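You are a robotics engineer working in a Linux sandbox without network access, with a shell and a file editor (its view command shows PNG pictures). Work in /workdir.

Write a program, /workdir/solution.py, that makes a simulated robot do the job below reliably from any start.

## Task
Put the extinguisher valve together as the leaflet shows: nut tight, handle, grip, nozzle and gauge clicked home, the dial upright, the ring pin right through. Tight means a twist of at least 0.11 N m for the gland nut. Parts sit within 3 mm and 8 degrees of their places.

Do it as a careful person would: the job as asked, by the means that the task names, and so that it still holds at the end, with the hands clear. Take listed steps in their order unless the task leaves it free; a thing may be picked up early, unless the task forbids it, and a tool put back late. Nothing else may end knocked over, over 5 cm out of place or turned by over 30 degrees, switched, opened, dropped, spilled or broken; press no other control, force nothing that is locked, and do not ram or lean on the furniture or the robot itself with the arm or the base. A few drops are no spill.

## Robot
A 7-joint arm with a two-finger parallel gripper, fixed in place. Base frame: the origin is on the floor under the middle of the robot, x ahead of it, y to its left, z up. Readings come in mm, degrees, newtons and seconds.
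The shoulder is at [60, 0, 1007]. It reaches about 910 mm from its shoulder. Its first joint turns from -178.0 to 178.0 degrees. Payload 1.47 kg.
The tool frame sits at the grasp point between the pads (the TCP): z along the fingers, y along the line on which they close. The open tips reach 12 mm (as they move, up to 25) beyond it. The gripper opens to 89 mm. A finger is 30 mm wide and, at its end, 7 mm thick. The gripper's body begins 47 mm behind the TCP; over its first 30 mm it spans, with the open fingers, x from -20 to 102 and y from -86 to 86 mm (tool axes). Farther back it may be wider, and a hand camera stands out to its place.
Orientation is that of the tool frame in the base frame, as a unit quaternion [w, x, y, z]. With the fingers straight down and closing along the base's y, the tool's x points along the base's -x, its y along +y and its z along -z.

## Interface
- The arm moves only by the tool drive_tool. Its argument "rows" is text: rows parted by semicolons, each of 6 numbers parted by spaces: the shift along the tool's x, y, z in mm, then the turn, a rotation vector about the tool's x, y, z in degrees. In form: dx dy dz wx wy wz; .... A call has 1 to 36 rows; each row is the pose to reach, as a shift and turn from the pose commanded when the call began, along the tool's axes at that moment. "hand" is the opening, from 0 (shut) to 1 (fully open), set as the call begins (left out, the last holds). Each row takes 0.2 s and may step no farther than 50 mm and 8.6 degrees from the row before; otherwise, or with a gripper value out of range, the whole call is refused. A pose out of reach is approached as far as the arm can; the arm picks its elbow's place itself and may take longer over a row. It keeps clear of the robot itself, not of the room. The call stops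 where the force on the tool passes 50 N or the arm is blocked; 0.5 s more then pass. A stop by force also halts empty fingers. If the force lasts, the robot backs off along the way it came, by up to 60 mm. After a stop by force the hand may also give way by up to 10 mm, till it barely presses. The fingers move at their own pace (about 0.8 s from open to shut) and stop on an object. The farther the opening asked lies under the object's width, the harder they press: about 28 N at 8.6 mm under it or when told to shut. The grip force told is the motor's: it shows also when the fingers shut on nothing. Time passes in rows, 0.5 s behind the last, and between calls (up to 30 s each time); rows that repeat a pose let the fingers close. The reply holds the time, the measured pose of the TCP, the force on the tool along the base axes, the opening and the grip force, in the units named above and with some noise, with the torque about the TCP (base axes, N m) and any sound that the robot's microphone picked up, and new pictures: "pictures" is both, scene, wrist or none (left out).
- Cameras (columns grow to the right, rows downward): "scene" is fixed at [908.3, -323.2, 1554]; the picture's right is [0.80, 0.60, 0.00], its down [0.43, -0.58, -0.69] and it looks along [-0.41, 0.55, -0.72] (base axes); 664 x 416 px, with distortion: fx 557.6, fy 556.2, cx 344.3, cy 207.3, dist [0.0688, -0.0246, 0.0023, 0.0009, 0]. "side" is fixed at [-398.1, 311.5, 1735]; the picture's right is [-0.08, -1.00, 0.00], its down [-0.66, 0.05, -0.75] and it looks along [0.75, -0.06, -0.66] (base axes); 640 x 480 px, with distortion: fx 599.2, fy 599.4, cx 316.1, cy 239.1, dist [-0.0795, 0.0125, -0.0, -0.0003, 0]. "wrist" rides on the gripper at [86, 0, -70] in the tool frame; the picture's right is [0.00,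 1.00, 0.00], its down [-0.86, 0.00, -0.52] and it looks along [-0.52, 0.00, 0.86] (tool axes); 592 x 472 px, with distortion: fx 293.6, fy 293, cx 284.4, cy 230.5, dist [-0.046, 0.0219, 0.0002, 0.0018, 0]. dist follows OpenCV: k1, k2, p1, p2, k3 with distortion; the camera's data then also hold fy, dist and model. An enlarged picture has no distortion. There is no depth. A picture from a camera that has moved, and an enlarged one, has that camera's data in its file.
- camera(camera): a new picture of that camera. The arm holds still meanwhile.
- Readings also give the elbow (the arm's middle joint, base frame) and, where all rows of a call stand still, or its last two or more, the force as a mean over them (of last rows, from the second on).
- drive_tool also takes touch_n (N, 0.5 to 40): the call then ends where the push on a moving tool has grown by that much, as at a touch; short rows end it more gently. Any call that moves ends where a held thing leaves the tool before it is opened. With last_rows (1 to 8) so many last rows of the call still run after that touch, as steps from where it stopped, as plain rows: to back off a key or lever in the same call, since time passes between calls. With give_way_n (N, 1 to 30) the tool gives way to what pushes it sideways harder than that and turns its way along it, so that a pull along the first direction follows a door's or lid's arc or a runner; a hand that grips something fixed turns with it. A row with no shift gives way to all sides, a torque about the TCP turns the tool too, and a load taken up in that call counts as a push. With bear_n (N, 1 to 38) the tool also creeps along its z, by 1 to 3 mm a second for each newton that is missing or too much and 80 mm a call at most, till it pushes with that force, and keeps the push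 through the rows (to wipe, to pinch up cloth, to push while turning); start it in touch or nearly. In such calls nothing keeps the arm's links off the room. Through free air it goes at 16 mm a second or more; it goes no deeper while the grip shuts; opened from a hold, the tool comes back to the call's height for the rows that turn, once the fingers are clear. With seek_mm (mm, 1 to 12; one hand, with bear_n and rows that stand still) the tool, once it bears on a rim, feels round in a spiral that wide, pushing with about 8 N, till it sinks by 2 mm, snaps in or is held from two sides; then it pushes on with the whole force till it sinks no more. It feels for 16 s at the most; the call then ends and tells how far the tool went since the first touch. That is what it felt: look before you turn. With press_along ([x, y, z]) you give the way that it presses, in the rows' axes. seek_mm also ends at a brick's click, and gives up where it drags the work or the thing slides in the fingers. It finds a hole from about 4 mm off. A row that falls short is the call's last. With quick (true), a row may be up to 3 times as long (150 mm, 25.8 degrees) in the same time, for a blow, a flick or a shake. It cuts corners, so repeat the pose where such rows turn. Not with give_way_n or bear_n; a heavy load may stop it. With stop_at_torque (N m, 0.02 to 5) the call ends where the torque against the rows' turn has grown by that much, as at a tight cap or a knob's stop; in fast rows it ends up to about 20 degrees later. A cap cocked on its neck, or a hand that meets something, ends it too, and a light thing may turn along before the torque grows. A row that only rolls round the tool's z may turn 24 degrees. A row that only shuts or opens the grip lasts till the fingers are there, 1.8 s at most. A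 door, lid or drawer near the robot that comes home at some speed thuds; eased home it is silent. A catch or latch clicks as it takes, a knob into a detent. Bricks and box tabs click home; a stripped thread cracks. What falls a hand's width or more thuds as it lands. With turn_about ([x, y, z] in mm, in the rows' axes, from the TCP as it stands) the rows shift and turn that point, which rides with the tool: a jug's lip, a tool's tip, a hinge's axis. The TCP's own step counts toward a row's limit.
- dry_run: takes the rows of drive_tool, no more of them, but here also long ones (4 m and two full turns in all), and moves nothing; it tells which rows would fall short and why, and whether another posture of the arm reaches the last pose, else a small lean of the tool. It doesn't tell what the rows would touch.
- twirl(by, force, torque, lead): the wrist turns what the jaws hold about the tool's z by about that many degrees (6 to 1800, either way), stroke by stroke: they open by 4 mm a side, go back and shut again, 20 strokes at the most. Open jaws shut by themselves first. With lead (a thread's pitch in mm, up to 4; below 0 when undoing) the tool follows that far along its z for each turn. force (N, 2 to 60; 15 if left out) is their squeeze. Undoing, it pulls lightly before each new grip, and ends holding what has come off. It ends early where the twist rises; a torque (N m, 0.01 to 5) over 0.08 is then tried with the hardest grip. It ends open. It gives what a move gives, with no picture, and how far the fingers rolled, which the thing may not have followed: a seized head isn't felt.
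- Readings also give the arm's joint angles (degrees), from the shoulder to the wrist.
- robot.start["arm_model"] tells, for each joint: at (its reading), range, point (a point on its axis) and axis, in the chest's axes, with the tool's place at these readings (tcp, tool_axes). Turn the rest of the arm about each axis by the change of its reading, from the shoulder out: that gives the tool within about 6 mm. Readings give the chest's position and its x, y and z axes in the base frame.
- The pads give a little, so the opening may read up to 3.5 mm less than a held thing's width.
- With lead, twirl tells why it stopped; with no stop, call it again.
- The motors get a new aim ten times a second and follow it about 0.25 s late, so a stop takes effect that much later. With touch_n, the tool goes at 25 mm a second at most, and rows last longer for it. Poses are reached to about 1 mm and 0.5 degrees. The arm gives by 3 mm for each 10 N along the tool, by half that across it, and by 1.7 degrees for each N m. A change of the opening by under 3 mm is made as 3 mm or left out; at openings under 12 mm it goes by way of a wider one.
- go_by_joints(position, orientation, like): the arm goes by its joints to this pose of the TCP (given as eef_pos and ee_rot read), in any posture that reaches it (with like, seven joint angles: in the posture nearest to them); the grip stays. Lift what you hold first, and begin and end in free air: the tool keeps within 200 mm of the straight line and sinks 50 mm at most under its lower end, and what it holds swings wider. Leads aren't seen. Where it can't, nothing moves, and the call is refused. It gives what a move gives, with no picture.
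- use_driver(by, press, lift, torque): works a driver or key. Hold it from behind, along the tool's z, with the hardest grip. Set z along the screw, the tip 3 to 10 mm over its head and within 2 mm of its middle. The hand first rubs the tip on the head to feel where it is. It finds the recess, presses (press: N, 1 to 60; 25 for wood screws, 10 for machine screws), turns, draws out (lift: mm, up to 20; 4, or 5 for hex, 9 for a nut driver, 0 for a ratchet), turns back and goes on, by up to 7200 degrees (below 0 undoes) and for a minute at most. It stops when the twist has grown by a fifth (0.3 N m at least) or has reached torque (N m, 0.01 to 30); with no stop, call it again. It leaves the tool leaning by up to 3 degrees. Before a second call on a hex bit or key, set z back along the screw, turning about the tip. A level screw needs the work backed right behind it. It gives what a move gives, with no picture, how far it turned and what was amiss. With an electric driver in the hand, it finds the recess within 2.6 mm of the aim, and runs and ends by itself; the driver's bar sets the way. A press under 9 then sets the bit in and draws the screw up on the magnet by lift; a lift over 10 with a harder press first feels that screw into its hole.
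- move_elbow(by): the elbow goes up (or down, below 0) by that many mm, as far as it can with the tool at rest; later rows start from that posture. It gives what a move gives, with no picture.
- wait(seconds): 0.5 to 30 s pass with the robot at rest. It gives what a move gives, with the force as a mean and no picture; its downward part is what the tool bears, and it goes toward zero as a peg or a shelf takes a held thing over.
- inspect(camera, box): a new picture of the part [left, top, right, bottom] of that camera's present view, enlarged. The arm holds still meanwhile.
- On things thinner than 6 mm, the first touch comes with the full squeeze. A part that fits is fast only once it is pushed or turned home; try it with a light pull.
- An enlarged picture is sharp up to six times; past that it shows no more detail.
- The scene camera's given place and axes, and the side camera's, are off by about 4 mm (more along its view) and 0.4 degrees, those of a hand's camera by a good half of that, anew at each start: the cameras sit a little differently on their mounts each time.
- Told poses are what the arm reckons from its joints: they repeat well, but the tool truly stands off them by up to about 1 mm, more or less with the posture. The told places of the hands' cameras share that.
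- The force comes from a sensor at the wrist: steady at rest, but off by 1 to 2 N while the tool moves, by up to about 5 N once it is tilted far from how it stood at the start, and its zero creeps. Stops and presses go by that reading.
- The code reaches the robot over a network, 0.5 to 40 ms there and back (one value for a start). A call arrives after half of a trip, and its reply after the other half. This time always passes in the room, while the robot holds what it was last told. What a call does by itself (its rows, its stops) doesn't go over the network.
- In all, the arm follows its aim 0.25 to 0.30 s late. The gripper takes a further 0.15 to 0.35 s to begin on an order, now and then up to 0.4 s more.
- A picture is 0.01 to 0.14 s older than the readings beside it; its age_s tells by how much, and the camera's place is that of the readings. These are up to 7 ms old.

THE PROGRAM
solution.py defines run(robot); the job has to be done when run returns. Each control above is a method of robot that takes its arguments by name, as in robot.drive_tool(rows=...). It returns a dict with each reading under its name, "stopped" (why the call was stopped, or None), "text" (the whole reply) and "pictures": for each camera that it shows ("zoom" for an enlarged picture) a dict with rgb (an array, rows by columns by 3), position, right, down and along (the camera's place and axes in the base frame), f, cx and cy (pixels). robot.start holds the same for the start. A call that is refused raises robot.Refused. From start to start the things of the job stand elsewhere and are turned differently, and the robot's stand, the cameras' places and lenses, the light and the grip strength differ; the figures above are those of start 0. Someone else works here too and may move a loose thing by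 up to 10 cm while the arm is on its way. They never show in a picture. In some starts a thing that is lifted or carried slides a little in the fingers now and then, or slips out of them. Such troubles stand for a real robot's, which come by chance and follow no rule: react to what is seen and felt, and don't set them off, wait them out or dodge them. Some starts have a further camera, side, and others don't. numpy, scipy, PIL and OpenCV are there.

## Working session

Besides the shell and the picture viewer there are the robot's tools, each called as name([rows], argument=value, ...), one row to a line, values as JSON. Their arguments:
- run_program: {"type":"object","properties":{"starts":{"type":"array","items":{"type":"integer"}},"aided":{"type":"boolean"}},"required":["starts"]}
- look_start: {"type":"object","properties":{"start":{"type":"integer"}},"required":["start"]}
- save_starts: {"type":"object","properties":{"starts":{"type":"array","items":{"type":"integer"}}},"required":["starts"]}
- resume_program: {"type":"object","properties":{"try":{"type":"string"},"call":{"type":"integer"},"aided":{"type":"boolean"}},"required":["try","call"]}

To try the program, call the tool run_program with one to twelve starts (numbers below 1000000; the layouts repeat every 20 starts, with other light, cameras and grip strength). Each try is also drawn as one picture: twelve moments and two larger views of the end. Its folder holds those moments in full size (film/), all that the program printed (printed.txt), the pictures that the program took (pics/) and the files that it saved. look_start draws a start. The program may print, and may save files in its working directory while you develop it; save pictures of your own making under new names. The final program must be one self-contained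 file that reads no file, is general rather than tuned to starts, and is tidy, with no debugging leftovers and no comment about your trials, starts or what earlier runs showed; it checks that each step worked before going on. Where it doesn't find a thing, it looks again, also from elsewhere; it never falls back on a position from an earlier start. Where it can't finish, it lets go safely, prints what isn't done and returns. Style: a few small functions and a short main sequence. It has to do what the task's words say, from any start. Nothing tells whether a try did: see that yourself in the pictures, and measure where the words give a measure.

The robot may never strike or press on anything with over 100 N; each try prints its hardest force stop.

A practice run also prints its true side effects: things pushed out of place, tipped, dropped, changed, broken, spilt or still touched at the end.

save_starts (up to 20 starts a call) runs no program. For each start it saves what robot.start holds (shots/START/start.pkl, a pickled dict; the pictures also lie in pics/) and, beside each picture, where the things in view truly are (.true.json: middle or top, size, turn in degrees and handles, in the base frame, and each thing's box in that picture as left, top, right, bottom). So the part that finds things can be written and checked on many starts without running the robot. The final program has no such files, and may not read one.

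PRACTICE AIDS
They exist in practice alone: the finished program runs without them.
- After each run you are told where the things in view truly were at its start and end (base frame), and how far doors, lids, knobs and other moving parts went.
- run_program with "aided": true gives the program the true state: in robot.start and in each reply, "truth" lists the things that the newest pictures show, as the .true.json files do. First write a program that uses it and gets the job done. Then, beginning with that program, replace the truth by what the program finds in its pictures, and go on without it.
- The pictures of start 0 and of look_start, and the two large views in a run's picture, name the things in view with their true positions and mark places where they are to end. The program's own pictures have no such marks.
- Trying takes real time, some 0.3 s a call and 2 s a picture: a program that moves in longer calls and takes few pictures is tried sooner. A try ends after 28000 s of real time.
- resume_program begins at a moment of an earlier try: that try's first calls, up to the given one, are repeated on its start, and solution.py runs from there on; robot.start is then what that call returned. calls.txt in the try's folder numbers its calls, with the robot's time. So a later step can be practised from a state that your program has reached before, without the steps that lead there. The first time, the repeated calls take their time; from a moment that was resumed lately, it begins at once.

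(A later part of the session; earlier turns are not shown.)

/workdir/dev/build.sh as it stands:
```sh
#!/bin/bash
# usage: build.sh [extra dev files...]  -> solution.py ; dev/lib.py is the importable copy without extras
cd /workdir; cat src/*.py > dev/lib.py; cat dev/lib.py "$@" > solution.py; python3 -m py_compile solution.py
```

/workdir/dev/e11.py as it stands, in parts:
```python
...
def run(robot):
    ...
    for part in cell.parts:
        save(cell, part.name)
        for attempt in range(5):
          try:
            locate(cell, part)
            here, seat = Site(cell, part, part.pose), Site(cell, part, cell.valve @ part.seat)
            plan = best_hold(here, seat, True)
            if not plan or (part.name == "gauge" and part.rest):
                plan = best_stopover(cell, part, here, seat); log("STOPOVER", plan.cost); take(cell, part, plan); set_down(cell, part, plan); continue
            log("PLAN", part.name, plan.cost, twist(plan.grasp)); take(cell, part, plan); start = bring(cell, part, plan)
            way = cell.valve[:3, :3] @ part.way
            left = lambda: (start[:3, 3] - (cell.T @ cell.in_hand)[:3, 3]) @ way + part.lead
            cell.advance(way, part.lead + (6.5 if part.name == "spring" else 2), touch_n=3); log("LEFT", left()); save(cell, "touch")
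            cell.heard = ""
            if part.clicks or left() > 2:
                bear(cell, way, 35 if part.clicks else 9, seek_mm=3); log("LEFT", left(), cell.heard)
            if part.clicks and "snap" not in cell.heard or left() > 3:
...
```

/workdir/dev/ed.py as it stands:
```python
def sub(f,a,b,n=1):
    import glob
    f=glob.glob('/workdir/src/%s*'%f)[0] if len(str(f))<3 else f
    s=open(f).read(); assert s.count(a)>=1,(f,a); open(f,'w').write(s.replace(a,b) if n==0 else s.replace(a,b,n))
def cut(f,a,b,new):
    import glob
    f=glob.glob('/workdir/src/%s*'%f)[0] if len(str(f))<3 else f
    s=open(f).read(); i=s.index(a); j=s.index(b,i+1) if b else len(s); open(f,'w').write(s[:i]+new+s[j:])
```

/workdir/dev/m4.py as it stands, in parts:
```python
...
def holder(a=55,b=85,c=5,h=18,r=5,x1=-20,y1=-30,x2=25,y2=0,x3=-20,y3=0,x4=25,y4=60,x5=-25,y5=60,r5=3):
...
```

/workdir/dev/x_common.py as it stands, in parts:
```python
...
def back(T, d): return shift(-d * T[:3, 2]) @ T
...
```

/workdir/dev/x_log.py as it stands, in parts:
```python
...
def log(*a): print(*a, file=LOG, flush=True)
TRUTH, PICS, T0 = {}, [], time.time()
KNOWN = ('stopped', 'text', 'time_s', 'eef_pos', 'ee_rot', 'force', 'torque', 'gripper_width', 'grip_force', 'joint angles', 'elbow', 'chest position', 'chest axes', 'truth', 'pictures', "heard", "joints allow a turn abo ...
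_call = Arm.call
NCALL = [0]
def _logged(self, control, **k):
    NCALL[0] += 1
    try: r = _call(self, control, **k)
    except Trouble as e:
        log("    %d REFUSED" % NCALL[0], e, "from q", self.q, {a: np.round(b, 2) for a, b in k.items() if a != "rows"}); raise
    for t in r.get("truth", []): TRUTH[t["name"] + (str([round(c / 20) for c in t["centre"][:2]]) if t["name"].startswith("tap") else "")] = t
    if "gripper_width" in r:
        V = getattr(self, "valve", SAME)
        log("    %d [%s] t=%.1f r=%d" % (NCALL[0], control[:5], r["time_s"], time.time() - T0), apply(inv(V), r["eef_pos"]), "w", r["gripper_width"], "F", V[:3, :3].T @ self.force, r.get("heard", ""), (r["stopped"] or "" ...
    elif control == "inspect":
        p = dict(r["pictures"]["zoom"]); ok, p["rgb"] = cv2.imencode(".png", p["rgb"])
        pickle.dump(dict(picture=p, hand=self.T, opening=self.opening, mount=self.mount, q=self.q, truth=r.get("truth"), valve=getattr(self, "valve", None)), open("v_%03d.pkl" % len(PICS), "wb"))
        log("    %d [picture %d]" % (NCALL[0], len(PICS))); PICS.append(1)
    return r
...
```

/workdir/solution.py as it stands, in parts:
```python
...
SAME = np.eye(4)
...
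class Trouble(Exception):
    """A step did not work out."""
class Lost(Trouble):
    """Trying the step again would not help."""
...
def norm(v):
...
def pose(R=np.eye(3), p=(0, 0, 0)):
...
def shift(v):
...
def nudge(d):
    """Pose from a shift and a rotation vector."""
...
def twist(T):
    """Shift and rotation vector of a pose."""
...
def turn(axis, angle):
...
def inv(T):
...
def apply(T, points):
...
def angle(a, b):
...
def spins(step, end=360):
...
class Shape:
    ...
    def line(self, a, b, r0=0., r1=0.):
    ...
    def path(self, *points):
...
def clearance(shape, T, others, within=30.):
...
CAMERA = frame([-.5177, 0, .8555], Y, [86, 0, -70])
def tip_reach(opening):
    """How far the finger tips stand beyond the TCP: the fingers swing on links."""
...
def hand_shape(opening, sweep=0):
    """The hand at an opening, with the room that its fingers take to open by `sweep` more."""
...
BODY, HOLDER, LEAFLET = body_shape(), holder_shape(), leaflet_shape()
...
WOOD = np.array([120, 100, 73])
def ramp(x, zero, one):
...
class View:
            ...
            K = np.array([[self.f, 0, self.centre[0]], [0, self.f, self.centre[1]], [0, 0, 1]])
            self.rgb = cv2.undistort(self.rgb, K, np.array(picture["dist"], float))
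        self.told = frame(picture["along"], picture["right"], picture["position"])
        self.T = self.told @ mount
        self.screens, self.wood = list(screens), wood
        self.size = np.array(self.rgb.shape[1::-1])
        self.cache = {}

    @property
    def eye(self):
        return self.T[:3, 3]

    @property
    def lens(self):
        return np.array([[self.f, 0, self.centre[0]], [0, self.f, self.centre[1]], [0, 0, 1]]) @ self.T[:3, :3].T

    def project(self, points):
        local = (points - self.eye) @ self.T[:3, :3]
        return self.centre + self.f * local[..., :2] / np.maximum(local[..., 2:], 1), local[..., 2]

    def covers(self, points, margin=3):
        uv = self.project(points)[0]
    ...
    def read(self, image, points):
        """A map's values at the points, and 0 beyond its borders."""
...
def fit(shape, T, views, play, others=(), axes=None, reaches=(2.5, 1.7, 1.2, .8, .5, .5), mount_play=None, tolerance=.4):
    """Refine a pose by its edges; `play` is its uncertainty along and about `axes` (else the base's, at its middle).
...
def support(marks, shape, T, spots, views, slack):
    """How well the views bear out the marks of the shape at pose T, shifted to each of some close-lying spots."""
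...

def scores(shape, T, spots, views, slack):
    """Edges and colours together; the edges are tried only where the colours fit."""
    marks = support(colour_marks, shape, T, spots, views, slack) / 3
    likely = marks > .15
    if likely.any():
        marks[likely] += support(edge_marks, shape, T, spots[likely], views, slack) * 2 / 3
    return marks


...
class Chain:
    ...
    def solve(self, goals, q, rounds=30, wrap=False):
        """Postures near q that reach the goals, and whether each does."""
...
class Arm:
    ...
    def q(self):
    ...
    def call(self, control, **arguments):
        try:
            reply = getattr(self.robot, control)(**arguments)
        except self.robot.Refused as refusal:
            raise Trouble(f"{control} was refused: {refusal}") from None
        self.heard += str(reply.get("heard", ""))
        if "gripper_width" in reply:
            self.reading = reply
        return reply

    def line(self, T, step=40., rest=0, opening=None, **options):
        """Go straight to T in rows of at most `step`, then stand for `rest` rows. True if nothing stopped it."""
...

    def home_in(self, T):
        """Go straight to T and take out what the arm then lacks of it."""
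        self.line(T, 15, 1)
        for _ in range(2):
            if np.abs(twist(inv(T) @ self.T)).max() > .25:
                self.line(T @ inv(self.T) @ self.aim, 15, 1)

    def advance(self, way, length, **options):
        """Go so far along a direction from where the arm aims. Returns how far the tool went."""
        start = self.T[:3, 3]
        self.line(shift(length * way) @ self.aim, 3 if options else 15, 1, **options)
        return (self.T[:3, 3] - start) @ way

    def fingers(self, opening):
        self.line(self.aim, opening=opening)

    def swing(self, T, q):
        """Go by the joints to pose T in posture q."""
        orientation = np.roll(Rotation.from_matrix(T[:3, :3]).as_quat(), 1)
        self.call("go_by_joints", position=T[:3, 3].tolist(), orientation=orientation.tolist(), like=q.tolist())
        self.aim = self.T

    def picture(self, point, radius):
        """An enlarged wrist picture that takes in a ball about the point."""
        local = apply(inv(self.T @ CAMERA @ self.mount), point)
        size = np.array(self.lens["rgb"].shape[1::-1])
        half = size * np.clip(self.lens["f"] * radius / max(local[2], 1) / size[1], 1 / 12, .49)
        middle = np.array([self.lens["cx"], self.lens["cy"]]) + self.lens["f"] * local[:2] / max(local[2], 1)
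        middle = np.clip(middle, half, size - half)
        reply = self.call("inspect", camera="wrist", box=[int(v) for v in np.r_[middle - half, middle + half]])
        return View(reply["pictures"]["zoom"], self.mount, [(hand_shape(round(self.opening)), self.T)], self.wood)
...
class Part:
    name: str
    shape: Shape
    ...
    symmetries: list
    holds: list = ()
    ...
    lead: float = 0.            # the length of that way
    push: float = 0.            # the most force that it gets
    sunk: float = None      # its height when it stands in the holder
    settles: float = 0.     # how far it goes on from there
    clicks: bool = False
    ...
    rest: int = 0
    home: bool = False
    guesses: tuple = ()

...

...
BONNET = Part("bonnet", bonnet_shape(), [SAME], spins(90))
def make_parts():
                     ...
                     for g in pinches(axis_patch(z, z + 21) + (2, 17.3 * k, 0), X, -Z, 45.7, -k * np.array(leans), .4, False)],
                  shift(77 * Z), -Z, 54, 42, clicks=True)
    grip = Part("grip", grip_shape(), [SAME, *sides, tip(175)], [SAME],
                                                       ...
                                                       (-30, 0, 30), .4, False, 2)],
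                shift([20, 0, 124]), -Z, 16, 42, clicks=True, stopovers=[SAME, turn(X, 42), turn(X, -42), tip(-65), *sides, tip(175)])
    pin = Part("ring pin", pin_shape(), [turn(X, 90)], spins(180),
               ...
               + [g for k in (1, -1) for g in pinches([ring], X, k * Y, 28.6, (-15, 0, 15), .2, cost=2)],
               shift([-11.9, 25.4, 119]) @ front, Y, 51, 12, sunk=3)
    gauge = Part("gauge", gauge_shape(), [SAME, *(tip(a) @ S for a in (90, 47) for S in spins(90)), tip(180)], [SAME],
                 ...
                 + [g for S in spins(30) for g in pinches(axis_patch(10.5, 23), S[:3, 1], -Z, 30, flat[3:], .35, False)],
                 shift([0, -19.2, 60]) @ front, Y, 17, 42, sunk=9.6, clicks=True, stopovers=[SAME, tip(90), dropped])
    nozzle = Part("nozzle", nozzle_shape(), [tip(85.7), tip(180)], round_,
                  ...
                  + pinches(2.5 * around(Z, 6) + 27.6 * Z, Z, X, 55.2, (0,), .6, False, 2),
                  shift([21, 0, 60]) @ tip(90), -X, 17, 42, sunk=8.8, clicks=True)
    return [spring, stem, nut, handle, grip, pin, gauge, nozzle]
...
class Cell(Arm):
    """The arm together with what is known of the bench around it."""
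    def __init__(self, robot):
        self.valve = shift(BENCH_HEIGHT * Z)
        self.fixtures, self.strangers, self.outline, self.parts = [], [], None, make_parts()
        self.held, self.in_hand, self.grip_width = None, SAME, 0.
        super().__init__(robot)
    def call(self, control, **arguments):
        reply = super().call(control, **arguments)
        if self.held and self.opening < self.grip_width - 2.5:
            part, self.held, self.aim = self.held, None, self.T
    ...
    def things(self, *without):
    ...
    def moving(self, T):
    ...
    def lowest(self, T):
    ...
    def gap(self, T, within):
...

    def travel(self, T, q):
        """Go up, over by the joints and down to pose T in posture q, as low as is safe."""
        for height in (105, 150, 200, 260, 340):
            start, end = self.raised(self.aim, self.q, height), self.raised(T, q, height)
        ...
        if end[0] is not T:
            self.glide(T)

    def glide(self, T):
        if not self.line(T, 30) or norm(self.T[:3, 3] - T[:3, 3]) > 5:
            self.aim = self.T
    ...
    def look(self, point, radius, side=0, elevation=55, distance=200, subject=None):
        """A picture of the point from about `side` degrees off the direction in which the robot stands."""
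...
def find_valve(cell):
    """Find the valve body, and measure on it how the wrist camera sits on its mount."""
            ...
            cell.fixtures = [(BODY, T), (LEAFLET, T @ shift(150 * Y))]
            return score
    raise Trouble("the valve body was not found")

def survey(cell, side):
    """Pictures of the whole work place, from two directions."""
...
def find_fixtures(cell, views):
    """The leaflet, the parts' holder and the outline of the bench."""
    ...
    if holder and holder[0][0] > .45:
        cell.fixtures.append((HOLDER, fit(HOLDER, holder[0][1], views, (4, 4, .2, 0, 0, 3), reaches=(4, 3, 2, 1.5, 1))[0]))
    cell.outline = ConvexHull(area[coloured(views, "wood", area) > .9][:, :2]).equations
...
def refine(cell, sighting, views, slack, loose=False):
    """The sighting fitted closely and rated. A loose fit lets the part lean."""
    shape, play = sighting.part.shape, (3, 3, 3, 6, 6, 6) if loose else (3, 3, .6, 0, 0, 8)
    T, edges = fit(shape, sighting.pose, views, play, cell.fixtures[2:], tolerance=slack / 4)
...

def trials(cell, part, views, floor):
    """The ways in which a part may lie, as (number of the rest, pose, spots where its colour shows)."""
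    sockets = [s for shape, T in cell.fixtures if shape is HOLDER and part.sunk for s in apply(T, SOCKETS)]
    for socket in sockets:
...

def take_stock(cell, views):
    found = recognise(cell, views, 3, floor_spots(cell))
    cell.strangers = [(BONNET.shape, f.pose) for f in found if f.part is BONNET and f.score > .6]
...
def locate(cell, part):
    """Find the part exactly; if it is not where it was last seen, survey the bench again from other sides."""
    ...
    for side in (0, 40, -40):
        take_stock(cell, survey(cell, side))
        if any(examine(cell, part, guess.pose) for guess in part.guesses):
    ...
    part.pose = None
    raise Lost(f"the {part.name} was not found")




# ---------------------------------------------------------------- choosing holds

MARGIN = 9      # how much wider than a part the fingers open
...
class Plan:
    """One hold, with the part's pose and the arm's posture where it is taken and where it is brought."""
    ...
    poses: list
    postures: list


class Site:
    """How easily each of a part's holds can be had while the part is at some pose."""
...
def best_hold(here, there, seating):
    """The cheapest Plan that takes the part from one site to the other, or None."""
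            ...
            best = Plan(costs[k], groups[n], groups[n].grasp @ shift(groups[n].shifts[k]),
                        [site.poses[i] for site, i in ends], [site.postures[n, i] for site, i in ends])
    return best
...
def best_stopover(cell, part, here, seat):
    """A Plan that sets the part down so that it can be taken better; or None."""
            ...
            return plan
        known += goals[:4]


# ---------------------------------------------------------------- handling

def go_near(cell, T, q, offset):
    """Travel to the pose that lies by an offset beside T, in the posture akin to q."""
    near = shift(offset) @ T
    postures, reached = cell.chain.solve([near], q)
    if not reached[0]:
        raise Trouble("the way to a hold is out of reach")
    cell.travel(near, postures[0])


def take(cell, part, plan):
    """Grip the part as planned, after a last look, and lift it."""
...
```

```bash
cd /workdir && dev/py - <<'E'
from ed import *
# ---- arm
cut(4,"    def home_in(self, T):","    def fingers(self, opening):",'''    def home_in(self, T):
        """Go straight to T and take out what the arm then lacks of it."""
        self.line(T, 15, 1)
        if np.abs(twist(inv(T) @ self.T)).max() > .6:
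            self.line(T @ inv(self.T) @ self.aim, 15, 1)

    def advance(self, way, length, **guard):
        """Go so far along a direction from where the arm aims. Returns how much of it was left."""
        start = self.T[:3, 3]
        self.line(shift(length * way) @ self.aim, 3 if guard else 15, 1, **guard)
        return length - (self.T[:3, 3] - start) @ way

    def seek(self, way):
        """Bear lightly along a direction and feel round for an opening."""
        along = (way @ self.T[:3, :3]).tolist()
        self.call("drive_tool", rows=";".join(["0 0 0 0 0 0"] * 3), bear_n=8, seek_mm=4, press_along=along)
        self.aim = self.T

    def press(self, way, length, most, idle):
        """Push on in steps, giving way to the sides, up to a click, a length or a force over the `idle` reading."""
        start = self.T[:3, 3]
        for _ in range(25):
            load = self.force - idle
            if self.clicked or -load @ way > most or (self.T[:3, 3] - start) @ way > length:
                break
            if not self.line(shift(2.5 * way + .2 * (load - load @ way * way)) @ self.aim, rest=2):
                break
        self.line(self.T)

''')
sub(4,"""self.aim, self.mount, self.wood, self.heard = self.T, SAME, WOOD, \"\"""","self.aim, self.mount, self.wood, self.clicked = self.T, SAME, WOOD, False")
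sub(4,"""self.heard += str(reply.get("heard", ""))""","""self.clicked |= "snap" in str(reply.get("heard"))""")
# ---- vision
sub(3,"def scores(shape, T, spots",'''def matched(shape, T, views, play, others=(), axes=None, slack=2.4):
    """A pose fitted to the views, and how well its edges and colours then agree with them."""
    T, edges = fit(shape, T, views, play, others, axes, tolerance=slack / 4)
    colours = support(colour_marks, shape, pose(T[:3, :3]), T[None, :3, 3], views, slack / 2)[0]
    return T, .65 * edges + .35 * colours


def scores(shape, T, spots''')
cut(7,"    shape, play = sighting.part.shape","\n\ndef trials",'''    play = (3, 3, 3, 6, 6, 6) if loose else (3, 3, .6, 0, 0, 8)
    T, score = matched(sighting.part.shape, sighting.pose, views, play, cell.fixtures[2:], slack=slack)
    return replace(sighting, pose=T, score=score - sighting.doubt - .04 * loose)
''')
sub(7,"""        cell.fixtures.append((HOLDER, fit(HOLDER, holder[0][1], views, (4, 4, .2, 0, 0, 3), reaches=(4, 3, 2, 1.5, 1))[0]))""",
"""        cell.fixtures[2:] = [(HOLDER, fit(HOLDER, holder[0][1], views, (4, 4, .2, 0, 0, 3), reaches=(4, 3, 2, 1.5, 1))[0])]""")
sub(7,'''def take_stock(cell, views):
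''','''def take_stock(cell, side):
    """Survey the bench and note where each thing is most likely to be."""
    views = survey(cell, side)
    find_fixtures(cell, views)
''')
sub(7,"take_stock(cell, survey(cell, side))","take_stock(cell, side)")
sub(7,"""            return score
    raise Trouble("the valve body was not found")""","""            return
    raise Lost("the valve body was not found")""")
sub(7,"""    raise Lost(f"the {part.name} was not found")




""","""    raise Lost(f"the {part.name} was not found")


""")
# ---- cell
cut(6,"        if self.held and self.opening","        return reply",'''        if self.held and self.opening < 1.5:
            part, self.held, self.aim = self.held, None, self.T
            part.pose = None
            raise Trouble(f"the {part.name} slipped out of the fingers")
''')
sub(6,'''    def travel(self, T, q):
        """Go up, over by the joints and down to pose T in posture q, as low as is safe."""
''','''    def travel(self, T, q, **guard):
        """Go up, over by the joints and down to pose T in posture q, as low as is safe."""
        self.aim = self.T
''')
sub(6,"""            self.glide(T)

    def glide(self, T):
        if not self.line(T, 30) or""","""            self.glide(T, **guard)

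    def glide(self, T, **guard):
        if not self.line(T, 30, **guard) or""")
sub(6,"""    @property
    def table(self):""","""    @property
    def carried(self):
        return self.T @ self.in_hand

    @property
    def table(self):""")
sub(6,"self.held, self.in_hand, self.grip_width = None, SAME, 0.","self.held, self.in_hand = None, SAME")
# ---- parts
sub(5,"    push: float = 0.            # the most force that it gets\n","    touch: float = 8.           # the force at which it counts as caught on that way\n")
sub(5,"    home: bool = False\n","    plan: object = None\n    placed: bool = False\n    home: bool = False\n")
sub(5,"-Z, 54, 42, clicks","-Z, 54, clicks");sub(5,"-Z, 16, 42, clicks","-Z, 16, clicks");sub(5,"Y, 51, 12, sunk","Y, 51, 6, sunk")
sub(5,"Y, 17, 42, sunk","Y, 17, sunk");sub(5,"-X, 17, 42, sunk","-X, 17, sunk")
# ---- plan
sub(8,"""    postures: list
""","""    postures: list
    seating: bool
""")
sub(8,"[site.postures[n, i] for site, i in ends])","[site.postures[n, i] for site, i in ends], seating)")
cut(8,"        known += goals[:4]",None,'''        known += goals[:4]


def choose_plan(cell, part):
    """Straight to the seat if that is handy, else by way of the bench. A dial has to be read from above first."""
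    here, seat = Site(cell, part, part.pose), Site(cell, part, cell.valve @ part.seat)
    plans = [best_hold(here, seat, True)] if part.name != "gauge" or part.pose[2, 2] > .9 else [None]
    if not plans[0] or plans[0].cost > 9:
        plans.append(best_stopover(cell, part, here, seat))
    if not any(plans):
        raise Trouble(f"no hold on the {part.name} was found")
    return min(filter(None, plans), key=lambda p: p.cost)


''')
E
cat > src/9_job.py <<'E'
# ---------------------------------------------------------------- handling

def go_near(cell, T, q, offset):
    """Travel to the pose that lies by an offset beside T, in the posture akin to q."""
    near = shift(offset) @ T
    postures, reached = cell.chain.solve([near], q)
    if not reached[0]:
        raise Trouble("the way to a hold is out of reach")
    cell.travel(near, postures[0], touch_n=8)


def take(cell, part):
    """Grip the part as planned, after a last look, and lift it."""
    plan, width = part.plan, part.plan.group.width
    T = plan.poses[0] @ plan.grasp
    cell.fingers(width + MARGIN)
    go_near(cell, T, plan.postures[0], -45 * T[:3, 2])
    view = cell.picture(apply(plan.poses[0], part.shape.middle), part.shape.radius + 15)
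    seen, score = matched(part.shape, plan.poses[0], [view], (1.2, 1.2, .5, .3, .3, 1.5), cell.things(part))
    note("pregrasp", part, seen, score, plan.poses[0])
    if score < .42:
        raise Trouble(f"the {part.name} is no longer where it was")
    T = seen @ plan.grasp
    cell.home_in(T @ shift(-30 * Z))
    if cell.advance(T[:3, 2], 30, touch_n=4) > 3:
        raise Trouble(f"the fingers met something at the {part.name}")
    cell.fingers(0)
    if not max(2, width - 3.5) < cell.opening < width + 2.5:
        cell.fingers(width + MARGIN)
        raise Trouble(f"the {part.name} was not gripped properly")
    cell.held, cell.in_hand = part, inv(plan.grasp @ nudge(twist(inv(T) @ cell.T) * [1, 0, 1, 0, 1, 0]))
    cell.advance(Z, 25)


def let_go(cell):
    """Open the fingers a little and draw them back."""
    cell.held.pose, cell.held = cell.carried, None
    cell.line(cell.T, opening=cell.opening + MARGIN)
    cell.advance(cell.T[:3, 2], -40)


def measure_hold(cell, view):
    """Find how the held part sits between the pads now: it may have slid on the way."""
    part, pads, found = cell.held, cell.T @ shift(15 * Z), []
    for aside, tilt in product((0, -4, 4, -8, 8), (0, -7, 7)):
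        slide = pads @ nudge(np.r_[aside * CAMERA[:3, 1], 0, tilt, 0]) @ inv(pads)
        T, score = matched(part.shape, slide @ cell.carried, [view], (1.5, .3, 1.5, .7, 3, .7), cell.things(), pads)
        found.append((score - .05 * ramp(norm(twist(inv(cell.carried) @ T)), 2, 6), T))
    score, T = max(found, key=lambda f: f[0])
    note("inhand", part, T, score, cell.carried)
    cell.in_hand = inv(cell.T) @ T


def set_down(cell, goal, posture):
    """Put the held part on the bench or into the holder, in that pose."""
    shape = cell.held.shape
    go_near(cell, goal @ inv(cell.in_hand), posture, 22 * Z)
    measure_hold(cell, cell.picture(apply(cell.carried, shape.middle), shape.radius + 15))
    cell.home_in(shift(20 * Z) @ goal @ inv(cell.in_hand))
    if cell.advance(-Z, 22, touch_n=2.5) > 7:
        raise Trouble(f"the {cell.held.name} met something as it was set down")
    let_go(cell)


def recover(cell):
    """Put back what is held, and get the hand clear of everything."""
    with suppress(Trouble):
        if cell.held:
            set_down(cell, cell.held.plan.poses[0], cell.held.plan.postures[0])
    with suppress(Trouble):
        if cell.held:
            cell.advance(-Z, cell.lowest(cell.T), touch_n=3)
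            let_go(cell)
        elif min(cell.gap(cell.T, 15), cell.lowest(cell.T)) < 15:
            cell.line(cell.T @ shift(-35 * Z), 15, 1)


# ---------------------------------------------------------------- assembling

def line_up(cell, part, way):
    """Line the held part up before its seat by sight. Returns its pose at the seat."""
    before, goal = shift(-part.lead * way), part.plan.poses[1]
    cell.line(before @ goal @ inv(cell.in_hand), 15, 1)
    view = cell.picture((apply(cell.carried, part.shape.middle) + apply(cell.valve, 70 * Z)) / 2, 70)
    measure_hold(cell, view)
    valve = fit(BODY, cell.valve, [view], (1, 1, 1, .2, .2, .3), cell.things()[1:] + cell.moving(cell.T)[1:])[0]
    note("host", None, valve, 0, cell.valve)
    goal = valve @ inv(cell.valve) @ goal
    if clearance(hand_shape(round(cell.opening)), goal @ inv(cell.in_hand), cell.things(), 1) < -1:
        raise Trouble(f"the {part.name} has slid too far in the fingers")
    cell.home_in(before @ goal @ inv(cell.in_hand))
    return goal


def slide_in(cell, part, goal, way):
    """Move the held part to its seat, feeling for the opening where it catches, and click it in."""
    def left():
        return (goal - cell.carried)[:3, 3] @ way

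    idle, cell.clicked = cell.force, False
    for seeks in range(3):
        if seeks:
            cell.seek(way)
        cell.advance(way, left() + min(part.settles, 6.5), touch_n=part.touch)
        note("left %.1f" % left())
        if left() < (4.5 if part.clicks else 2):
            if part.clicks:
                cell.press(way, left() + 3, 40, idle)
                note("pressed %.1f" % left())
            return True
    cell.advance(way, left() - part.lead)
    return False


def insert(cell, part):
    way = cell.valve[:3, :3] @ part.way
    go_near(cell, part.plan.poses[1] @ inv(cell.in_hand), part.plan.postures[1], -part.lead * way)
    if not any(slide_in(cell, part, line_up(cell, part, way), way) for _ in range(2)):
        raise Trouble(f"the {part.name} did not go in")
    part.placed = True
    let_go(cell)


def push_home(cell, part):
    """Press on the back of a placed part with the finger tips."""
    way, goal, opening = cell.valve[:3, :3] @ part.way, part.plan.poses[1], max(0, part.plan.group.width - 10)
    hand = pose((goal @ part.plan.grasp)[:3, :3])
    leading_edge = apply(hand, (np.clip(150 * way @ hand[:3, 0], -15, 15), 0, tip_reach(opening)))
    T = shift(apply(goal, part.shape.cloud[:, 2].max() * Z) - leading_edge) @ hand
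    cell.fingers(opening)
    go_near(cell, T, part.plan.postures[1], -20 * way)
    cell.home_in(shift(-20 * way) @ T)
    idle = cell.force
    left = cell.advance(way, 20, touch_n=4)
    note("tips at %.1f" % left)
    cell.press(way, left + 3 * part.clicks, 43 if part.clicks else 8, idle)
    cell.advance(way, -15)


def tighten(cell):
    """Grip the placed nut from above and screw it down until the twist rises."""
    goals = [cell.valve @ shift((98 + tip_reach(27)) * Z) @ turn(X, 180) @ S for S in spins(30)]
    postures, strain = cell.chain.postures(goals, cell.table)
    best = np.argmin(strain + (postures[:, 6] / 150) ** 2)
    cell.fingers(38)
    go_near(cell, goals[best], postures[best], 35 * Z)
    cell.home_in(shift(30 * Z) @ goals[best])
    if cell.advance(-Z, 30, touch_n=4) > 3:
        raise Trouble("the fingers met something at the nut")
    tight = any("torque" in str(cell.call("twirl", by=720, force=20, torque=.2, lead=1.5)["stopped"]) for _ in range(3))
    cell.aim = cell.T
    cell.advance(Z, 45)
    if not tight:
        raise Trouble("the nut did not get tight")


def home_pose(cell, part):
    return shift(part.settles * cell.valve[:3, :3] @ part.way) @ part.plan.poses[1]


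def check_seat(cell, part):
    """Look whether the part is at its seat at all, and return whether it is right home there."""
    home, hidden = home_pose(cell, part), part.settles > 20
    middle, way = apply(home, part.shape.middle), cell.valve[:3, :3] @ part.way
    sides = [(0, 88)] if hidden else [(-50, 35), (50, 35)]
    views = [cell.look(middle, part.shape.radius + 40, *side, 220) for side in sides]
    others = [] if hidden else cell.things(part)
    fits = [matched(part.shape, shift(-out * way) @ home, views, (2, 2, 2, 3, 3, 3), others) for out in (0, 4, 8)]
    T, score = max(fits, key=lambda f: f[1] - .03 * ramp(norm((f[0] - home)[:3, 3]), 2, 4))
    note("final", part, T, score, home)
    part.placed = score > .45
    part.pose = T if part.placed else None
    return part.placed and norm(apply(T, part.shape.middle) - middle) < 2.5 and norm(twist(inv(home) @ T)[3:]) < 6


def advance_part(cell, part):
    """Bring the part one stage nearer to being home."""
    if part.plan and part.plan.seating and part.pose is None:
        cell.clicked = False
        check_seat(cell, part)
    if not part.placed:
        locate(cell, part)
        part.plan = choose_plan(cell, part)
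        note("plan")
        take(cell, part)
        if not part.plan.seating:
            return set_down(cell, part.plan.poses[1], part.plan.postures[1])
        insert(cell, part)
    if part.name == "gland nut":
        tighten(cell)
    elif part.clicks and not cell.clicked:
        push_home(cell, part)
    if part.clicks and not cell.clicked:
        raise Trouble(f"the {part.name} did not click")
    if not check_seat(cell, part):
        if part.placed and part.name != "gland nut":
            push_home(cell, part)
        raise Trouble(f"the {part.name} is not in its place")
    part.pose, part.home = home_pose(cell, part), True


def install(cell, part):
    """Work on one part until it is home, putting right what goes wrong."""
    troubles = 0
    for _ in range(12):
        try:
            advance_part(cell, part)
        except Lost:
            raise
        except Trouble as trouble:
            print(f"{trouble}; trying again")
            recover(cell)
            troubles += 1
            if part.plan:
                part.plan.group.costs = part.plan.group.costs + 1
            if troubles % 3 == 0 and not part.placed:
                take_stock(cell, 25 * (-1) ** troubles)
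        if part.home:
            return
    raise Lost(f"the {part.name} could not be fitted")


def run(robot):
    cell = Cell(robot)
    parked = cell.T, cell.q
    try:
        find_valve(cell)
        take_stock(cell, 0)
        for part in cell.parts:
            install(cell, part)
    except Trouble as trouble:
        print(f"Stopped: {trouble}. Not done: {', '.join(p.name for p in cell.parts if not p.home)}.")
        recover(cell)
    with suppress(Trouble):
        cell.travel(*parked)
E
cat > dev/x_note.py <<'E'
def truth_of(part):
    return [v for k, v in TRUTH.items() if part.name.split()[-1] in k and not k.startswith('tap')][0]
NOTES = []
def note(what, part=None, T=None, score=0, before=None):
    cell = CELL[0]
    if what == "plan":
        p = [p for p in cell.parts if not p.home][0]; pl = p.plan
        return log("PLAN", p.name, "rest", p.rest, "SEAT" if pl.seating else "STOPOVER", "%.1f" % pl.cost, "w", pl.group.width, "tilts", [int(angle((U @ pl.grasp)[:3, 2], -Z)) for U in pl.poses], "at", apply(inv(cell.valve), apply(p.pose, p.shape.middle)).round(0), "call", NCALL[0])
    if T is None: return log("  " + what, "clicked" * cell.clicked, "call", NCALL[0])
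    V = pose(cell.valve[:3, :3]); mid = part.shape.middle if part else 70 * Z
    d = apply(T, mid) - apply(before, mid); s = "  %s %s p%d %.2f moved %s turn %s" % (what, part.name.split()[-1] if part else "", len(PICS) - 1, score, apply(inv(V), d).round(1), twist(inv(before) @ T)[3:].round(1))
    t = None
    if part and TRUTH:
        with suppress(IndexError):
            t = truth_of(part); e = np.array(t["centre"]) - apply(T, mid); s += " err %s tilt %s/%.0f" % (apply(inv(V), e).round(1), t.get("tilt"), angle(T[:3, 2], Z))
    log(s)
    names = {id(BODY): "BODY", id(LEAFLET): "LEAFLET", id(HOLDER): "HOLDER", id(BONNET.shape): "BONNET", **{id(p.shape): i for i, p in enumerate(cell.parts)}}
    NOTES.append(dict(what=what, part=part and cell.parts.index(part), T=T, before=before, score=score, pic=len(PICS) - 1, truth=t, hand=cell.T, wood=cell.wood, valve=cell.valve, things=[(names[id(s)], U) for s, U in cell.things(part)]))
    pickle.dump(NOTES, open("notes.pkl", "wb"))
CELL = []
def save(cell, tag):
    pickle.dump(dict(valve=cell.valve, mount=cell.mount, wood=cell.wood, outline=cell.outline, fixtures=[T for _, T in cell.fixtures], strangers=[T for _, T in cell.strangers],
        parts=[(p.pose, p.rest, p.home, p.placed, p.plan and replace(p.plan, group=p.holds.index(p.plan.group))) for p in cell.parts], start={k: v for k, v in cell.start.items() if k != "pictures"}, held=cell.parts.index(cell.held) if cell.held else None, in_hand=cell.in_hand, aim=cell.aim), open("c_%d.pkl" % NCALL[0], "wb")) if 0 else pickle.dump(dict(valve=cell.valve, mount=cell.mount, wood=cell.wood, outline=cell.outline, fixtures=[T for _, T in cell.fixtures], strangers=[T for _, T in cell.strangers],
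        parts=[(p.pose, p.rest, p.home, p.placed, p.plan and dict(vars(p.plan), group=p.holds.index(p.plan.group))) for p in cell.parts], start={k: v for k, v in cell.start.items() if k != "pictures"}, held=cell.parts.index(cell.held) if cell.held else None, in_hand=cell.in_hand, aim=cell.aim), open("c_%d.pkl" % NCALL[0], "wb"))
    log("CHECKPOINT", tag, NCALL[0])
def restore(robot, path):
    I = pickle.load(open(path, "rb")); now = robot.start; robot.start = dict(I["start"], **{k: v for k, v in now.items() if k != "pictures"}); robot.start["pictures"] = {}
    NCALL[0] = int(path.split("_")[-1][:-4])
    cell = Cell(robot); cell.start = I["start"]
    for k in "valve mount wood outline in_hand aim".split(): setattr(cell, k, I[k])
    cell.fixtures = list(zip((BODY, LEAFLET, HOLDER), I["fixtures"])); cell.strangers = [(BONNET.shape, T) for T in I["strangers"]]
    for p, (p.pose, p.rest, p.home, p.placed, pl) in zip(cell.parts, I["parts"]):
        p.plan = pl and Plan(**dict(pl, group=p.holds[pl["group"]]))
    cell.held = None if I["held"] is None else cell.parts[I["held"]]
    return cell
_init = Cell.__init__
def _cell(self, robot): CELL.append(self); self.start = robot.start; _init(self, robot)
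Cell.__init__ = _cell
_advance = advance_part
def advance_part(cell, part): save(cell, part.name); _advance(cell, part)
_print = print
def print(*a): log("PRINT", *a, "call", NCALL[0]); _print(*a)
E
dev/py - <<'E'
from ed import *
import re
s=open('dev/x_note.py').read()
i=s.index("    pickle.dump(dict(valve"); j=s.index(" if 0 else ")+len(" if 0 else ")
open('dev/x_note.py','w').write(s[:i]+"    "+s[j:])
sub('dev/x_log.py',"    NCALL[0] += 1\n    try: r = _call(self, control, **k)\n","    try: r = _call(self, control, **k); NCALL[0] += 1\n")
sub('dev/x_log.py','''(r["stopped"] or "")[:90], [(k, r[k]) for k in r if k not in KNOWN] or "")''','''(r["stopped"] or "")[:60], [(k, r[k]) for k in r if k not in KNOWN and not k.startswith("stopped")] or "")''')
sub('dev/x_log.py','''log("    %d REFUSED" % NCALL[0]''','''log("  REFUSED %d" % NCALL[0]''')
E
bash dev/build.sh dev/x_log.py dev/x_note.py; dev/py -m pyflakes solution.py 2>&1 | head
```

```text
python3.13: No module named pyflakes
Traceback (most recent call last):
  File "<stdin>", line 60, in <module>
  File "/workdir/dev/ed.py", line 4, in sub
    s=open(f).read(); assert s.count(a)>=1,(f,a); open(f,'w').write(s.replace(a,b) if n==0 else s.replace(a,b,n))
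                             ^^^^^^^^^^^^^
AssertionError: ('/workdir/src/7_find.py', '    raise Lost(f"the {part.name} was not found")\n\n\n\n\n')
```

run_program(starts=[2,5,0,9], aided=true)

```text
start 2: the program crashed; ended at 3 s after 2 calls; force stops 0; side effects: none; picture: runs/022_start2/film.png
truly, at the start (base frame, mm): valve spring middle [642.0, 187.0, 762.0], turned 7.0 degrees; valve stem middle [606.0, 221.0, 772.0], turned -73.0 degrees; ring pin middle [702.0, 92.0, 791.0], turned -62.0 degrees; gland nut middle [533.0, -40.0, 758.0], turned 146.0 degrees; carrying handle middle [516.0, 294.0, 769.0], turned -173.0 degrees; squeeze grip middle [363.0, 154.0, 758.0], turned 158.0 degrees; pressure gauge middle [683.0, -148.0, 762.0], turned -45.0 degrees; nozzle middle [719.0, -86.0, 759.0], turned -79.0 degrees; valve parts holder middle [661.0, 36.0, 762.0], turned -62.0 degrees
truly, at the end (base frame, mm): valve spring middle [642.0, 187.0, 762.0], turned 7.0 degrees; valve stem middle [606.0, 221.0, 772.0], turned -73.0 degrees; ring pin middle [702.0, 92.0, 791.0], turned -62.0 degrees; gland nut middle [533.0, -40.0, 758.0], turned 146.0 degrees; carrying handle middle [516.0, 294.0, 769.0], turned -173.0 degrees; squeeze grip middle [363.0, 154.0, 758.0], turned 158.0 degrees; pressure gauge middle [683.0, -148.0, 762.0], turned -45.0 degrees; nozzle middle [719.0, -86.0, 759.0], turned -79.0 degrees; valve parts holder middle [661.0, 36.0, 762.0], turned -62.0 degrees
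Traceback (most recent call last):
  File "solution.py", line 1506, in run
    find_valve(cell)
    ~~~~~~~~~~^^^^^^
  File "solution.py", line 1018, in find_valve
    views = [cell.look(apply(T, 45 * Z), 110, 0, 70, 320)]
             ~~~~~~~~~^^^^^^^^^^^^^^^^^^^^^^^^^^^^^^^^^^^
  File "solution.py", line 978, in look
    self.travel(goals[i], postures[i])
    ~~~~~~~~~~~^^^^^^^^^^^^^^^^^^^^^^^
  File "solution.py", line 953, in travel
    self.swing(poses[k], postures[k])
    ~~~~~~~~~~^^^^^^^^^^^^^^^^^^^^^^^
  File "solution.py", line 735, in swing
    self.call("go_by_joints", position=T[:3, 3].tolist(), orientation=orientation.tolist(), like=q.tolist())
    ~~~~~~~~~^^^^^^^^^^^^^^^^^^^^^^^^^^^^^^^^^^^^^^^^^^^^^^^^^^^^^^^^^^^^^^^^^^^^^^^^^^^^^^^^^^^^^^^^^^^^^^^
  File "solution.py", line 890, in call
    reply = super().call(control, **arguments)
  File "solution.py", line 1531, in _logged
    log("    %d [%s] t=%.1f r=%d" % (NCALL[0], control[:5], r["time_s"], time.time() - T0), apply(inv(V), r["eef_pos"]), "w", r["gripper_width"], "F", V[:3, :3].T @ self.force, r.get("heard", ""), (r["stopped"] or "")[:60], [(k, r[k]) for k in r if k not in KNOWN and not k.startswith("stopped")] or "")
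    ~~~^^^^^^^^^^^^^^^^^^^^^^^^^^^^^^^^^^^^^^^^^^^^^^^^^^^^^^^^^^^^^^^^^^^^^^^^^^^^^^^^^^^^^^^^^^^^^^^^^^^^^^^^^^^^^^^^^^^^^^^^^^^^^^^^^^^^^^^^^^^^^^^^^^^^^^^^^^^^^^^^^^^^^^^^^^^^^^^^^^^^^^^^^^^^^^^^^^^^^^^^^^^^^^^^^^^^^^^^^^^^^^^^^^^^^^^^^^^^^^^^^^^^^^^^^^^^^^^^^^^^^^^^^^^^^^^^^^^^^^^^^^^^^^^^^^^^^^^^
  File "solution.py", line 1519, in log
    def log(*a): print(*a, file=LOG, flush=True)
                 ~~~~~^^^^^^^^^^^^^^^^^^^^^^^^^^
TypeError: print() got an unexpected keyword argument 'file'

start 5: the program crashed; ended at 3 s after 2 calls; force stops 0; side effects: none; picture: runs/022_start5/film.png
truly, at the start (base frame, mm): valve spring middle [503.0, 62.0, 762.0], turned -178.0 degrees; valve stem middle [346.0, 274.0, 772.0], turned 18.0 degrees; ring pin middle [608.0, 216.0, 791.0], turned -43.0 degrees; gland nut middle [440.0, 176.0, 758.0], turned -122.0 degrees; carrying handle middle [390.0, 413.0, 769.0], turned -70.0 degrees; squeeze grip middle [270.0, 338.0, 758.0], turned -94.0 degrees; pressure gauge middle [725.0, 114.0, 762.0], turned 67.0 degrees; nozzle middle [673.0, 57.0, 759.0], turned -98.0 degrees; leaflet middle [717.0, 399.0, 883.0], turned -52.0 degrees
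truly, at the end (base frame, mm): valve spring middle [503.0, 62.0, 762.0], turned -178.0 degrees; valve stem middle [346.0, 274.0, 772.0], turned 18.0 degrees; ring pin middle [608.0, 216.0, 791.0], turned -43.0 degrees; gland nut middle [440.0, 176.0, 758.0], turned -122.0 degrees; carrying handle middle [390.0, 413.0, 769.0], turned -70.0 degrees; squeeze grip middle [270.0, 338.0, 758.0], turned -94.0 degrees; pressure gauge middle [725.0, 114.0, 762.0], turned 67.0 degrees; nozzle middle [673.0, 57.0, 759.0], turned -98.0 degrees; valve parts holder middle [588.0, 149.0, 762.0], turned -43.0 degrees; leaflet middle [717.0, 399.0, 883.0], turned -52.0 degrees; tap bonnet middle [716.0, 16.0, 759.0], turned 135.0 degrees; tap bonnet middle [765.0, 65.0, 759.0], turned 135.0 degrees
Traceback (most recent call last):
  File "solution.py", line 1506, in run
    find_valve(cell)
    ~~~~~~~~~~^^^^^^
  File "solution.py", line 1018, in find_valve
    views = [cell.look(apply(T, 45 * Z), 110, 0, 70, 320)]
             ~~~~~~~~~^^^^^^^^^^^^^^^^^^^^^^^^^^^^^^^^^^^
  File "solution.py", line 978, in look
    self.travel(goals[i], postures[i])
    ~~~~~~~~~~~^^^^^^^^^^^^^^^^^^^^^^^
  File "solution.py", line 954, in travel
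    self.swing(*end)
    ~~~~~~~~~~^^^^^^
  File "solution.py", line 735, in swing
    self.call("go_by_joints", position=T[:3, 3].tolist(), orientation=orientation.tolist(), like=q.tolist())
    ~~~~~~~~~^^^^^^^^^^^^^^^^^^^^^^^^^^^^^^^^^^^^^^^^^^^^^^^^^^^^^^^^^^^^^^^^^^^^^^^^^^^^^^^^^^^^^^^^^^^^^^^
  File "solution.py", line 890, in call
    reply = super().call(control, **arguments)
  File "solution.py", line 1531, in _logged
    log("    %d [%s] t=%.1f r=%d" % (NCALL[0], control[:5], r["time_s"], time.time() - T0), apply(inv(V), r["eef_pos"]), "w", r["gripper_width"], "F", V[:3, :3].T @ self.force, r.get("heard", ""), (r["stopped"] or "")[:60], [(k, r[k]) for k in r if k not in KNOWN and not k.startswith("stopped")] or "")
    ~~~^^^^^^^^^^^^^^^^^^^^^^^^^^^^^^^^^^^^^^^^^^^^^^^^^^^^^^^^^^^^^^^^^^^^^^^^^^^^^^^^^^^^^^^^^^^^^^^^^^^^^^^^^^^^^^^^^^^^^^^^^^^^^^^^^^^^^^^^^^^^^^^^^^^^^^^^^^^^^^^^^^^^^^^^^^^^^^^^^^^^^^^^^^^^^^^^^^^^^^^^^^^^^^^^^^^^^^^^^^^^^^^^^^^^^^^^^^^^^^^^^^^^^^^^^^^^^^^^^^^^^^^^^^^^^^^^^^^^^^^^^^^^^^^^^^^^^^^^
  File "solution.py", line 1519, in log
    def log(*a): print(*a, file=LOG, flush=True)
                 ~~~~~^^^^^^^^^^^^^^^^^^^^^^^^^^
TypeError: print() got an unexpected keyword argument 'file'

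start 0: the program crashed; ended at 3 s after 2 calls; force stops 0; side effects: none; picture: runs/022_start0/film.png
truly, at the start (base frame, mm): valve spring middle [662.0, 330.0, 762.0], turned 8.0 degrees; valve stem middle [870.0, 199.0, 772.0], turned 142.0 degrees; ring pin middle [718.0, 150.0, 791.0], turned -41.0 degrees; gland nut middle [506.0, 187.0, 758.0], turned 143.0 degrees; carrying handle middle [553.0, 392.0, 769.0], turned -157.0 degrees; squeeze grip middle [395.0, 352.0, 758.0], turned -130.0 degrees; pressure gauge middle [745.0, 228.0, 762.0], turned 174.0 degrees; nozzle middle [722.0, 63.0, 786.0], turned 138.0 degrees
truly, at the end (base frame, mm): valve spring middle [662.0, 330.0, 762.0], turned 8.0 degrees; valve stem middle [870.0, 199.0, 772.0], turned 142.0 degrees; ring pin middle [718.0, 150.0, 791.0], turned -41.0 degrees; gland nut middle [506.0, 187.0, 758.0], turned 143.0 degrees; carrying handle middle [553.0, 392.0, 769.0], turned -157.0 degrees; squeeze grip middle [395.0, 352.0, 758.0], turned -130.0 degrees; pressure gauge middle [745.0, 228.0, 762.0], turned 174.0 degrees; nozzle middle [722.0, 63.0, 786.0], turned 138.0 degrees; valve parts holder middle [700.0, 83.0, 762.0], turned -42.0 degrees; tap bonnet middle [857.0, 16.0, 759.0], turned 135.0 degrees
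Traceback (most recent call last):
  File "solution.py", line 1506, in run
    find_valve(cell)
    ~~~~~~~~~~^^^^^^
  File "solution.py", line 1018, in find_valve
    views = [cell.look(apply(T, 45 * Z), 110, 0, 70, 320)]
             ~~~~~~~~~^^^^^^^^^^^^^^^^^^^^^^^^^^^^^^^^^^^
  File "solution.py", line 978, in look
    self.travel(goals[i], postures[i])
    ~~~~~~~~~~~^^^^^^^^^^^^^^^^^^^^^^^
  File "solution.py", line 953, in travel
    self.swing(poses[k], postures[k])
    ~~~~~~~~~~^^^^^^^^^^^^^^^^^^^^^^^
  File "solution.py", line 735, in swing
    self.call("go_by_joints", position=T[:3, 3].tolist(), orientation=orientation.tolist(), like=q.tolist())
    ~~~~~~~~~^^^^^^^^^^^^^^^^^^^^^^^^^^^^^^^^^^^^^^^^^^^^^^^^^^^^^^^^^^^^^^^^^^^^^^^^^^^^^^^^^^^^^^^^^^^^^^^
  File "solution.py", line 890, in call
    reply = super().call(control, **arguments)
  File "solution.py", line 1531, in _logged
    log("    %d [%s] t=%.1f r=%d" % (NCALL[0], control[:5], r["time_s"], time.time() - T0), apply(inv(V), r["eef_pos"]), "w", r["gripper_width"], "F", V[:3, :3].T @ self.force, r.get("heard", ""), (r["stopped"] or "")[:60], [(k, r[k]) for k in r if k not in KNOWN and not k.startswith("stopped")] or "")
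    ~~~^^^^^^^^^^^^^^^^^^^^^^^^^^^^^^^^^^^^^^^^^^^^^^^^^^^^^^^^^^^^^^^^^^^^^^^^^^^^^^^^^^^^^^^^^^^^^^^^^^^^^^^^^^^^^^^^^^^^^^^^^^^^^^^^^^^^^^^^^^^^^^^^^^^^^^^^^^^^^^^^^^^^^^^^^^^^^^^^^^^^^^^^^^^^^^^^^^^^^^^^^^^^^^^^^^^^^^^^^^^^^^^^^^^^^^^^^^^^^^^^^^^^^^^^^^^^^^^^^^^^^^^^^^^^^^^^^^^^^^^^^^^^^^^^^^^^^^^^
  File "solution.py", line 1519, in log
    def log(*a): print(*a, file=LOG, flush=True)
                 ~~~~~^^^^^^^^^^^^^^^^^^^^^^^^^^
TypeError: print() got an unexpected keyword argument 'file'

start 9: the program crashed; ended at 3 s after 2 calls; force stops 0; side effects: none; picture: runs/022_start9/film.png
truly, at the start (base frame, mm): valve spring middle [491.0, 258.0, 762.0], turned 177.0 degrees; valve stem middle [662.0, 299.0, 772.0], turned 115.0 degrees; ring pin middle [715.0, 176.0, 791.0], turned -46.0 degrees; gland nut middle [527.0, 182.0, 758.0], turned 163.0 degrees; carrying handle middle [498.0, 417.0, 769.0], turned 122.0 degrees; squeeze grip middle [424.0, 297.0, 758.0], turned -167.0 degrees; pressure gauge middle [847.0, 81.0, 762.0], turned -23.0 degrees; nozzle middle [759.0, 56.0, 759.0], turned 94.0 degrees; valve parts holder middle [692.0, 110.0, 762.0], turned -46.0 degrees
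truly, at the end (base frame, mm): valve spring middle [491.0, 258.0, 762.0], turned 177.0 degrees; valve stem middle [662.0, 299.0, 772.0], turned 115.0 degrees; ring pin middle [715.0, 176.0, 791.0], turned -46.0 degrees; gland nut middle [527.0, 182.0, 758.0], turned 163.0 degrees; carrying handle middle [498.0, 417.0, 769.0], turned 122.0 degrees; squeeze grip middle [424.0, 297.0, 758.0], turned -167.0 degrees; pressure gauge middle [847.0, 81.0, 762.0], turned -23.0 degrees; nozzle middle [759.0, 56.0, 759.0], turned 94.0 degrees; valve parts holder middle [692.0, 110.0, 762.0], turned -46.0 degrees
Traceback (most recent call last):
  File "solution.py", line 1506, in run
    find_valve(cell)
    ~~~~~~~~~~^^^^^^
  File "solution.py", line 1018, in find_valve
    views = [cell.look(apply(T, 45 * Z), 110, 0, 70, 320)]
             ~~~~~~~~~^^^^^^^^^^^^^^^^^^^^^^^^^^^^^^^^^^^
  File "solution.py", line 978, in look
    self.travel(goals[i], postures[i])
    ~~~~~~~~~~~^^^^^^^^^^^^^^^^^^^^^^^
  File "solution.py", line 953, in travel
    self.swing(poses[k], postures[k])
    ~~~~~~~~~~^^^^^^^^^^^^^^^^^^^^^^^
  File "solution.py", line 735, in swing
    self.call("go_by_joints", position=T[:3, 3].tolist(), orientation=orientation.tolist(), like=q.tolist())
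    ~~~~~~~~~^^^^^^^^^^^^^^^^^^^^^^^^^^^^^^^^^^^^^^^^^^^^^^^^^^^^^^^^^^^^^^^^^^^^^^^^^^^^^^^^^^^^^^^^^^^^^^^
  File "solution.py", line 890, in call
    reply = super().call(control, **arguments)
  File "solution.py", line 1531, in _logged
    log("    %d [%s] t=%.1f r=%d" % (NCALL[0], control[:5], r["time_s"], time.time() - T0), apply(inv(V), r["eef_pos"]), "w", r["gripper_width"], "F", V[:3, :3].T @ self.force, r.get("heard", ""), (r["stopped"] or "")[:60], [(k, r[k]) for k in r if k not in KNOWN and not k.startswith("stopped")] or "")
    ~~~^^^^^^^^^^^^^^^^^^^^^^^^^^^^^^^^^^^^^^^^^^^^^^^^^^^^^^^^^^^^^^^^^^^^^^^^^^^^^^^^^^^^^^^^^^^^^^^^^^^^^^^^^^^^^^^^^^^^^^^^^^^^^^^^^^^^^^^^^^^^^^^^^^^^^^^^^^^^^^^^^^^^^^^^^^^^^^^^^^^^^^^^^^^^^^^^^^^^^^^^^^^^^^^^^^^^^^^^^^^^^^^^^^^^^^^^^^^^^^^^^^^^^^^^^^^^^^^^^^^^^^^^^^^^^^^^^^^^^^^^^^^^^^^^^^^^^^^^
  File "solution.py", line 1519, in log
    def log(*a): print(*a, file=LOG, flush=True)
                 ~~~~~^^^^^^^^^^^^^^^^^^^^^^^^^^
TypeError: print() got an unexpected keyword argument 'file'
```

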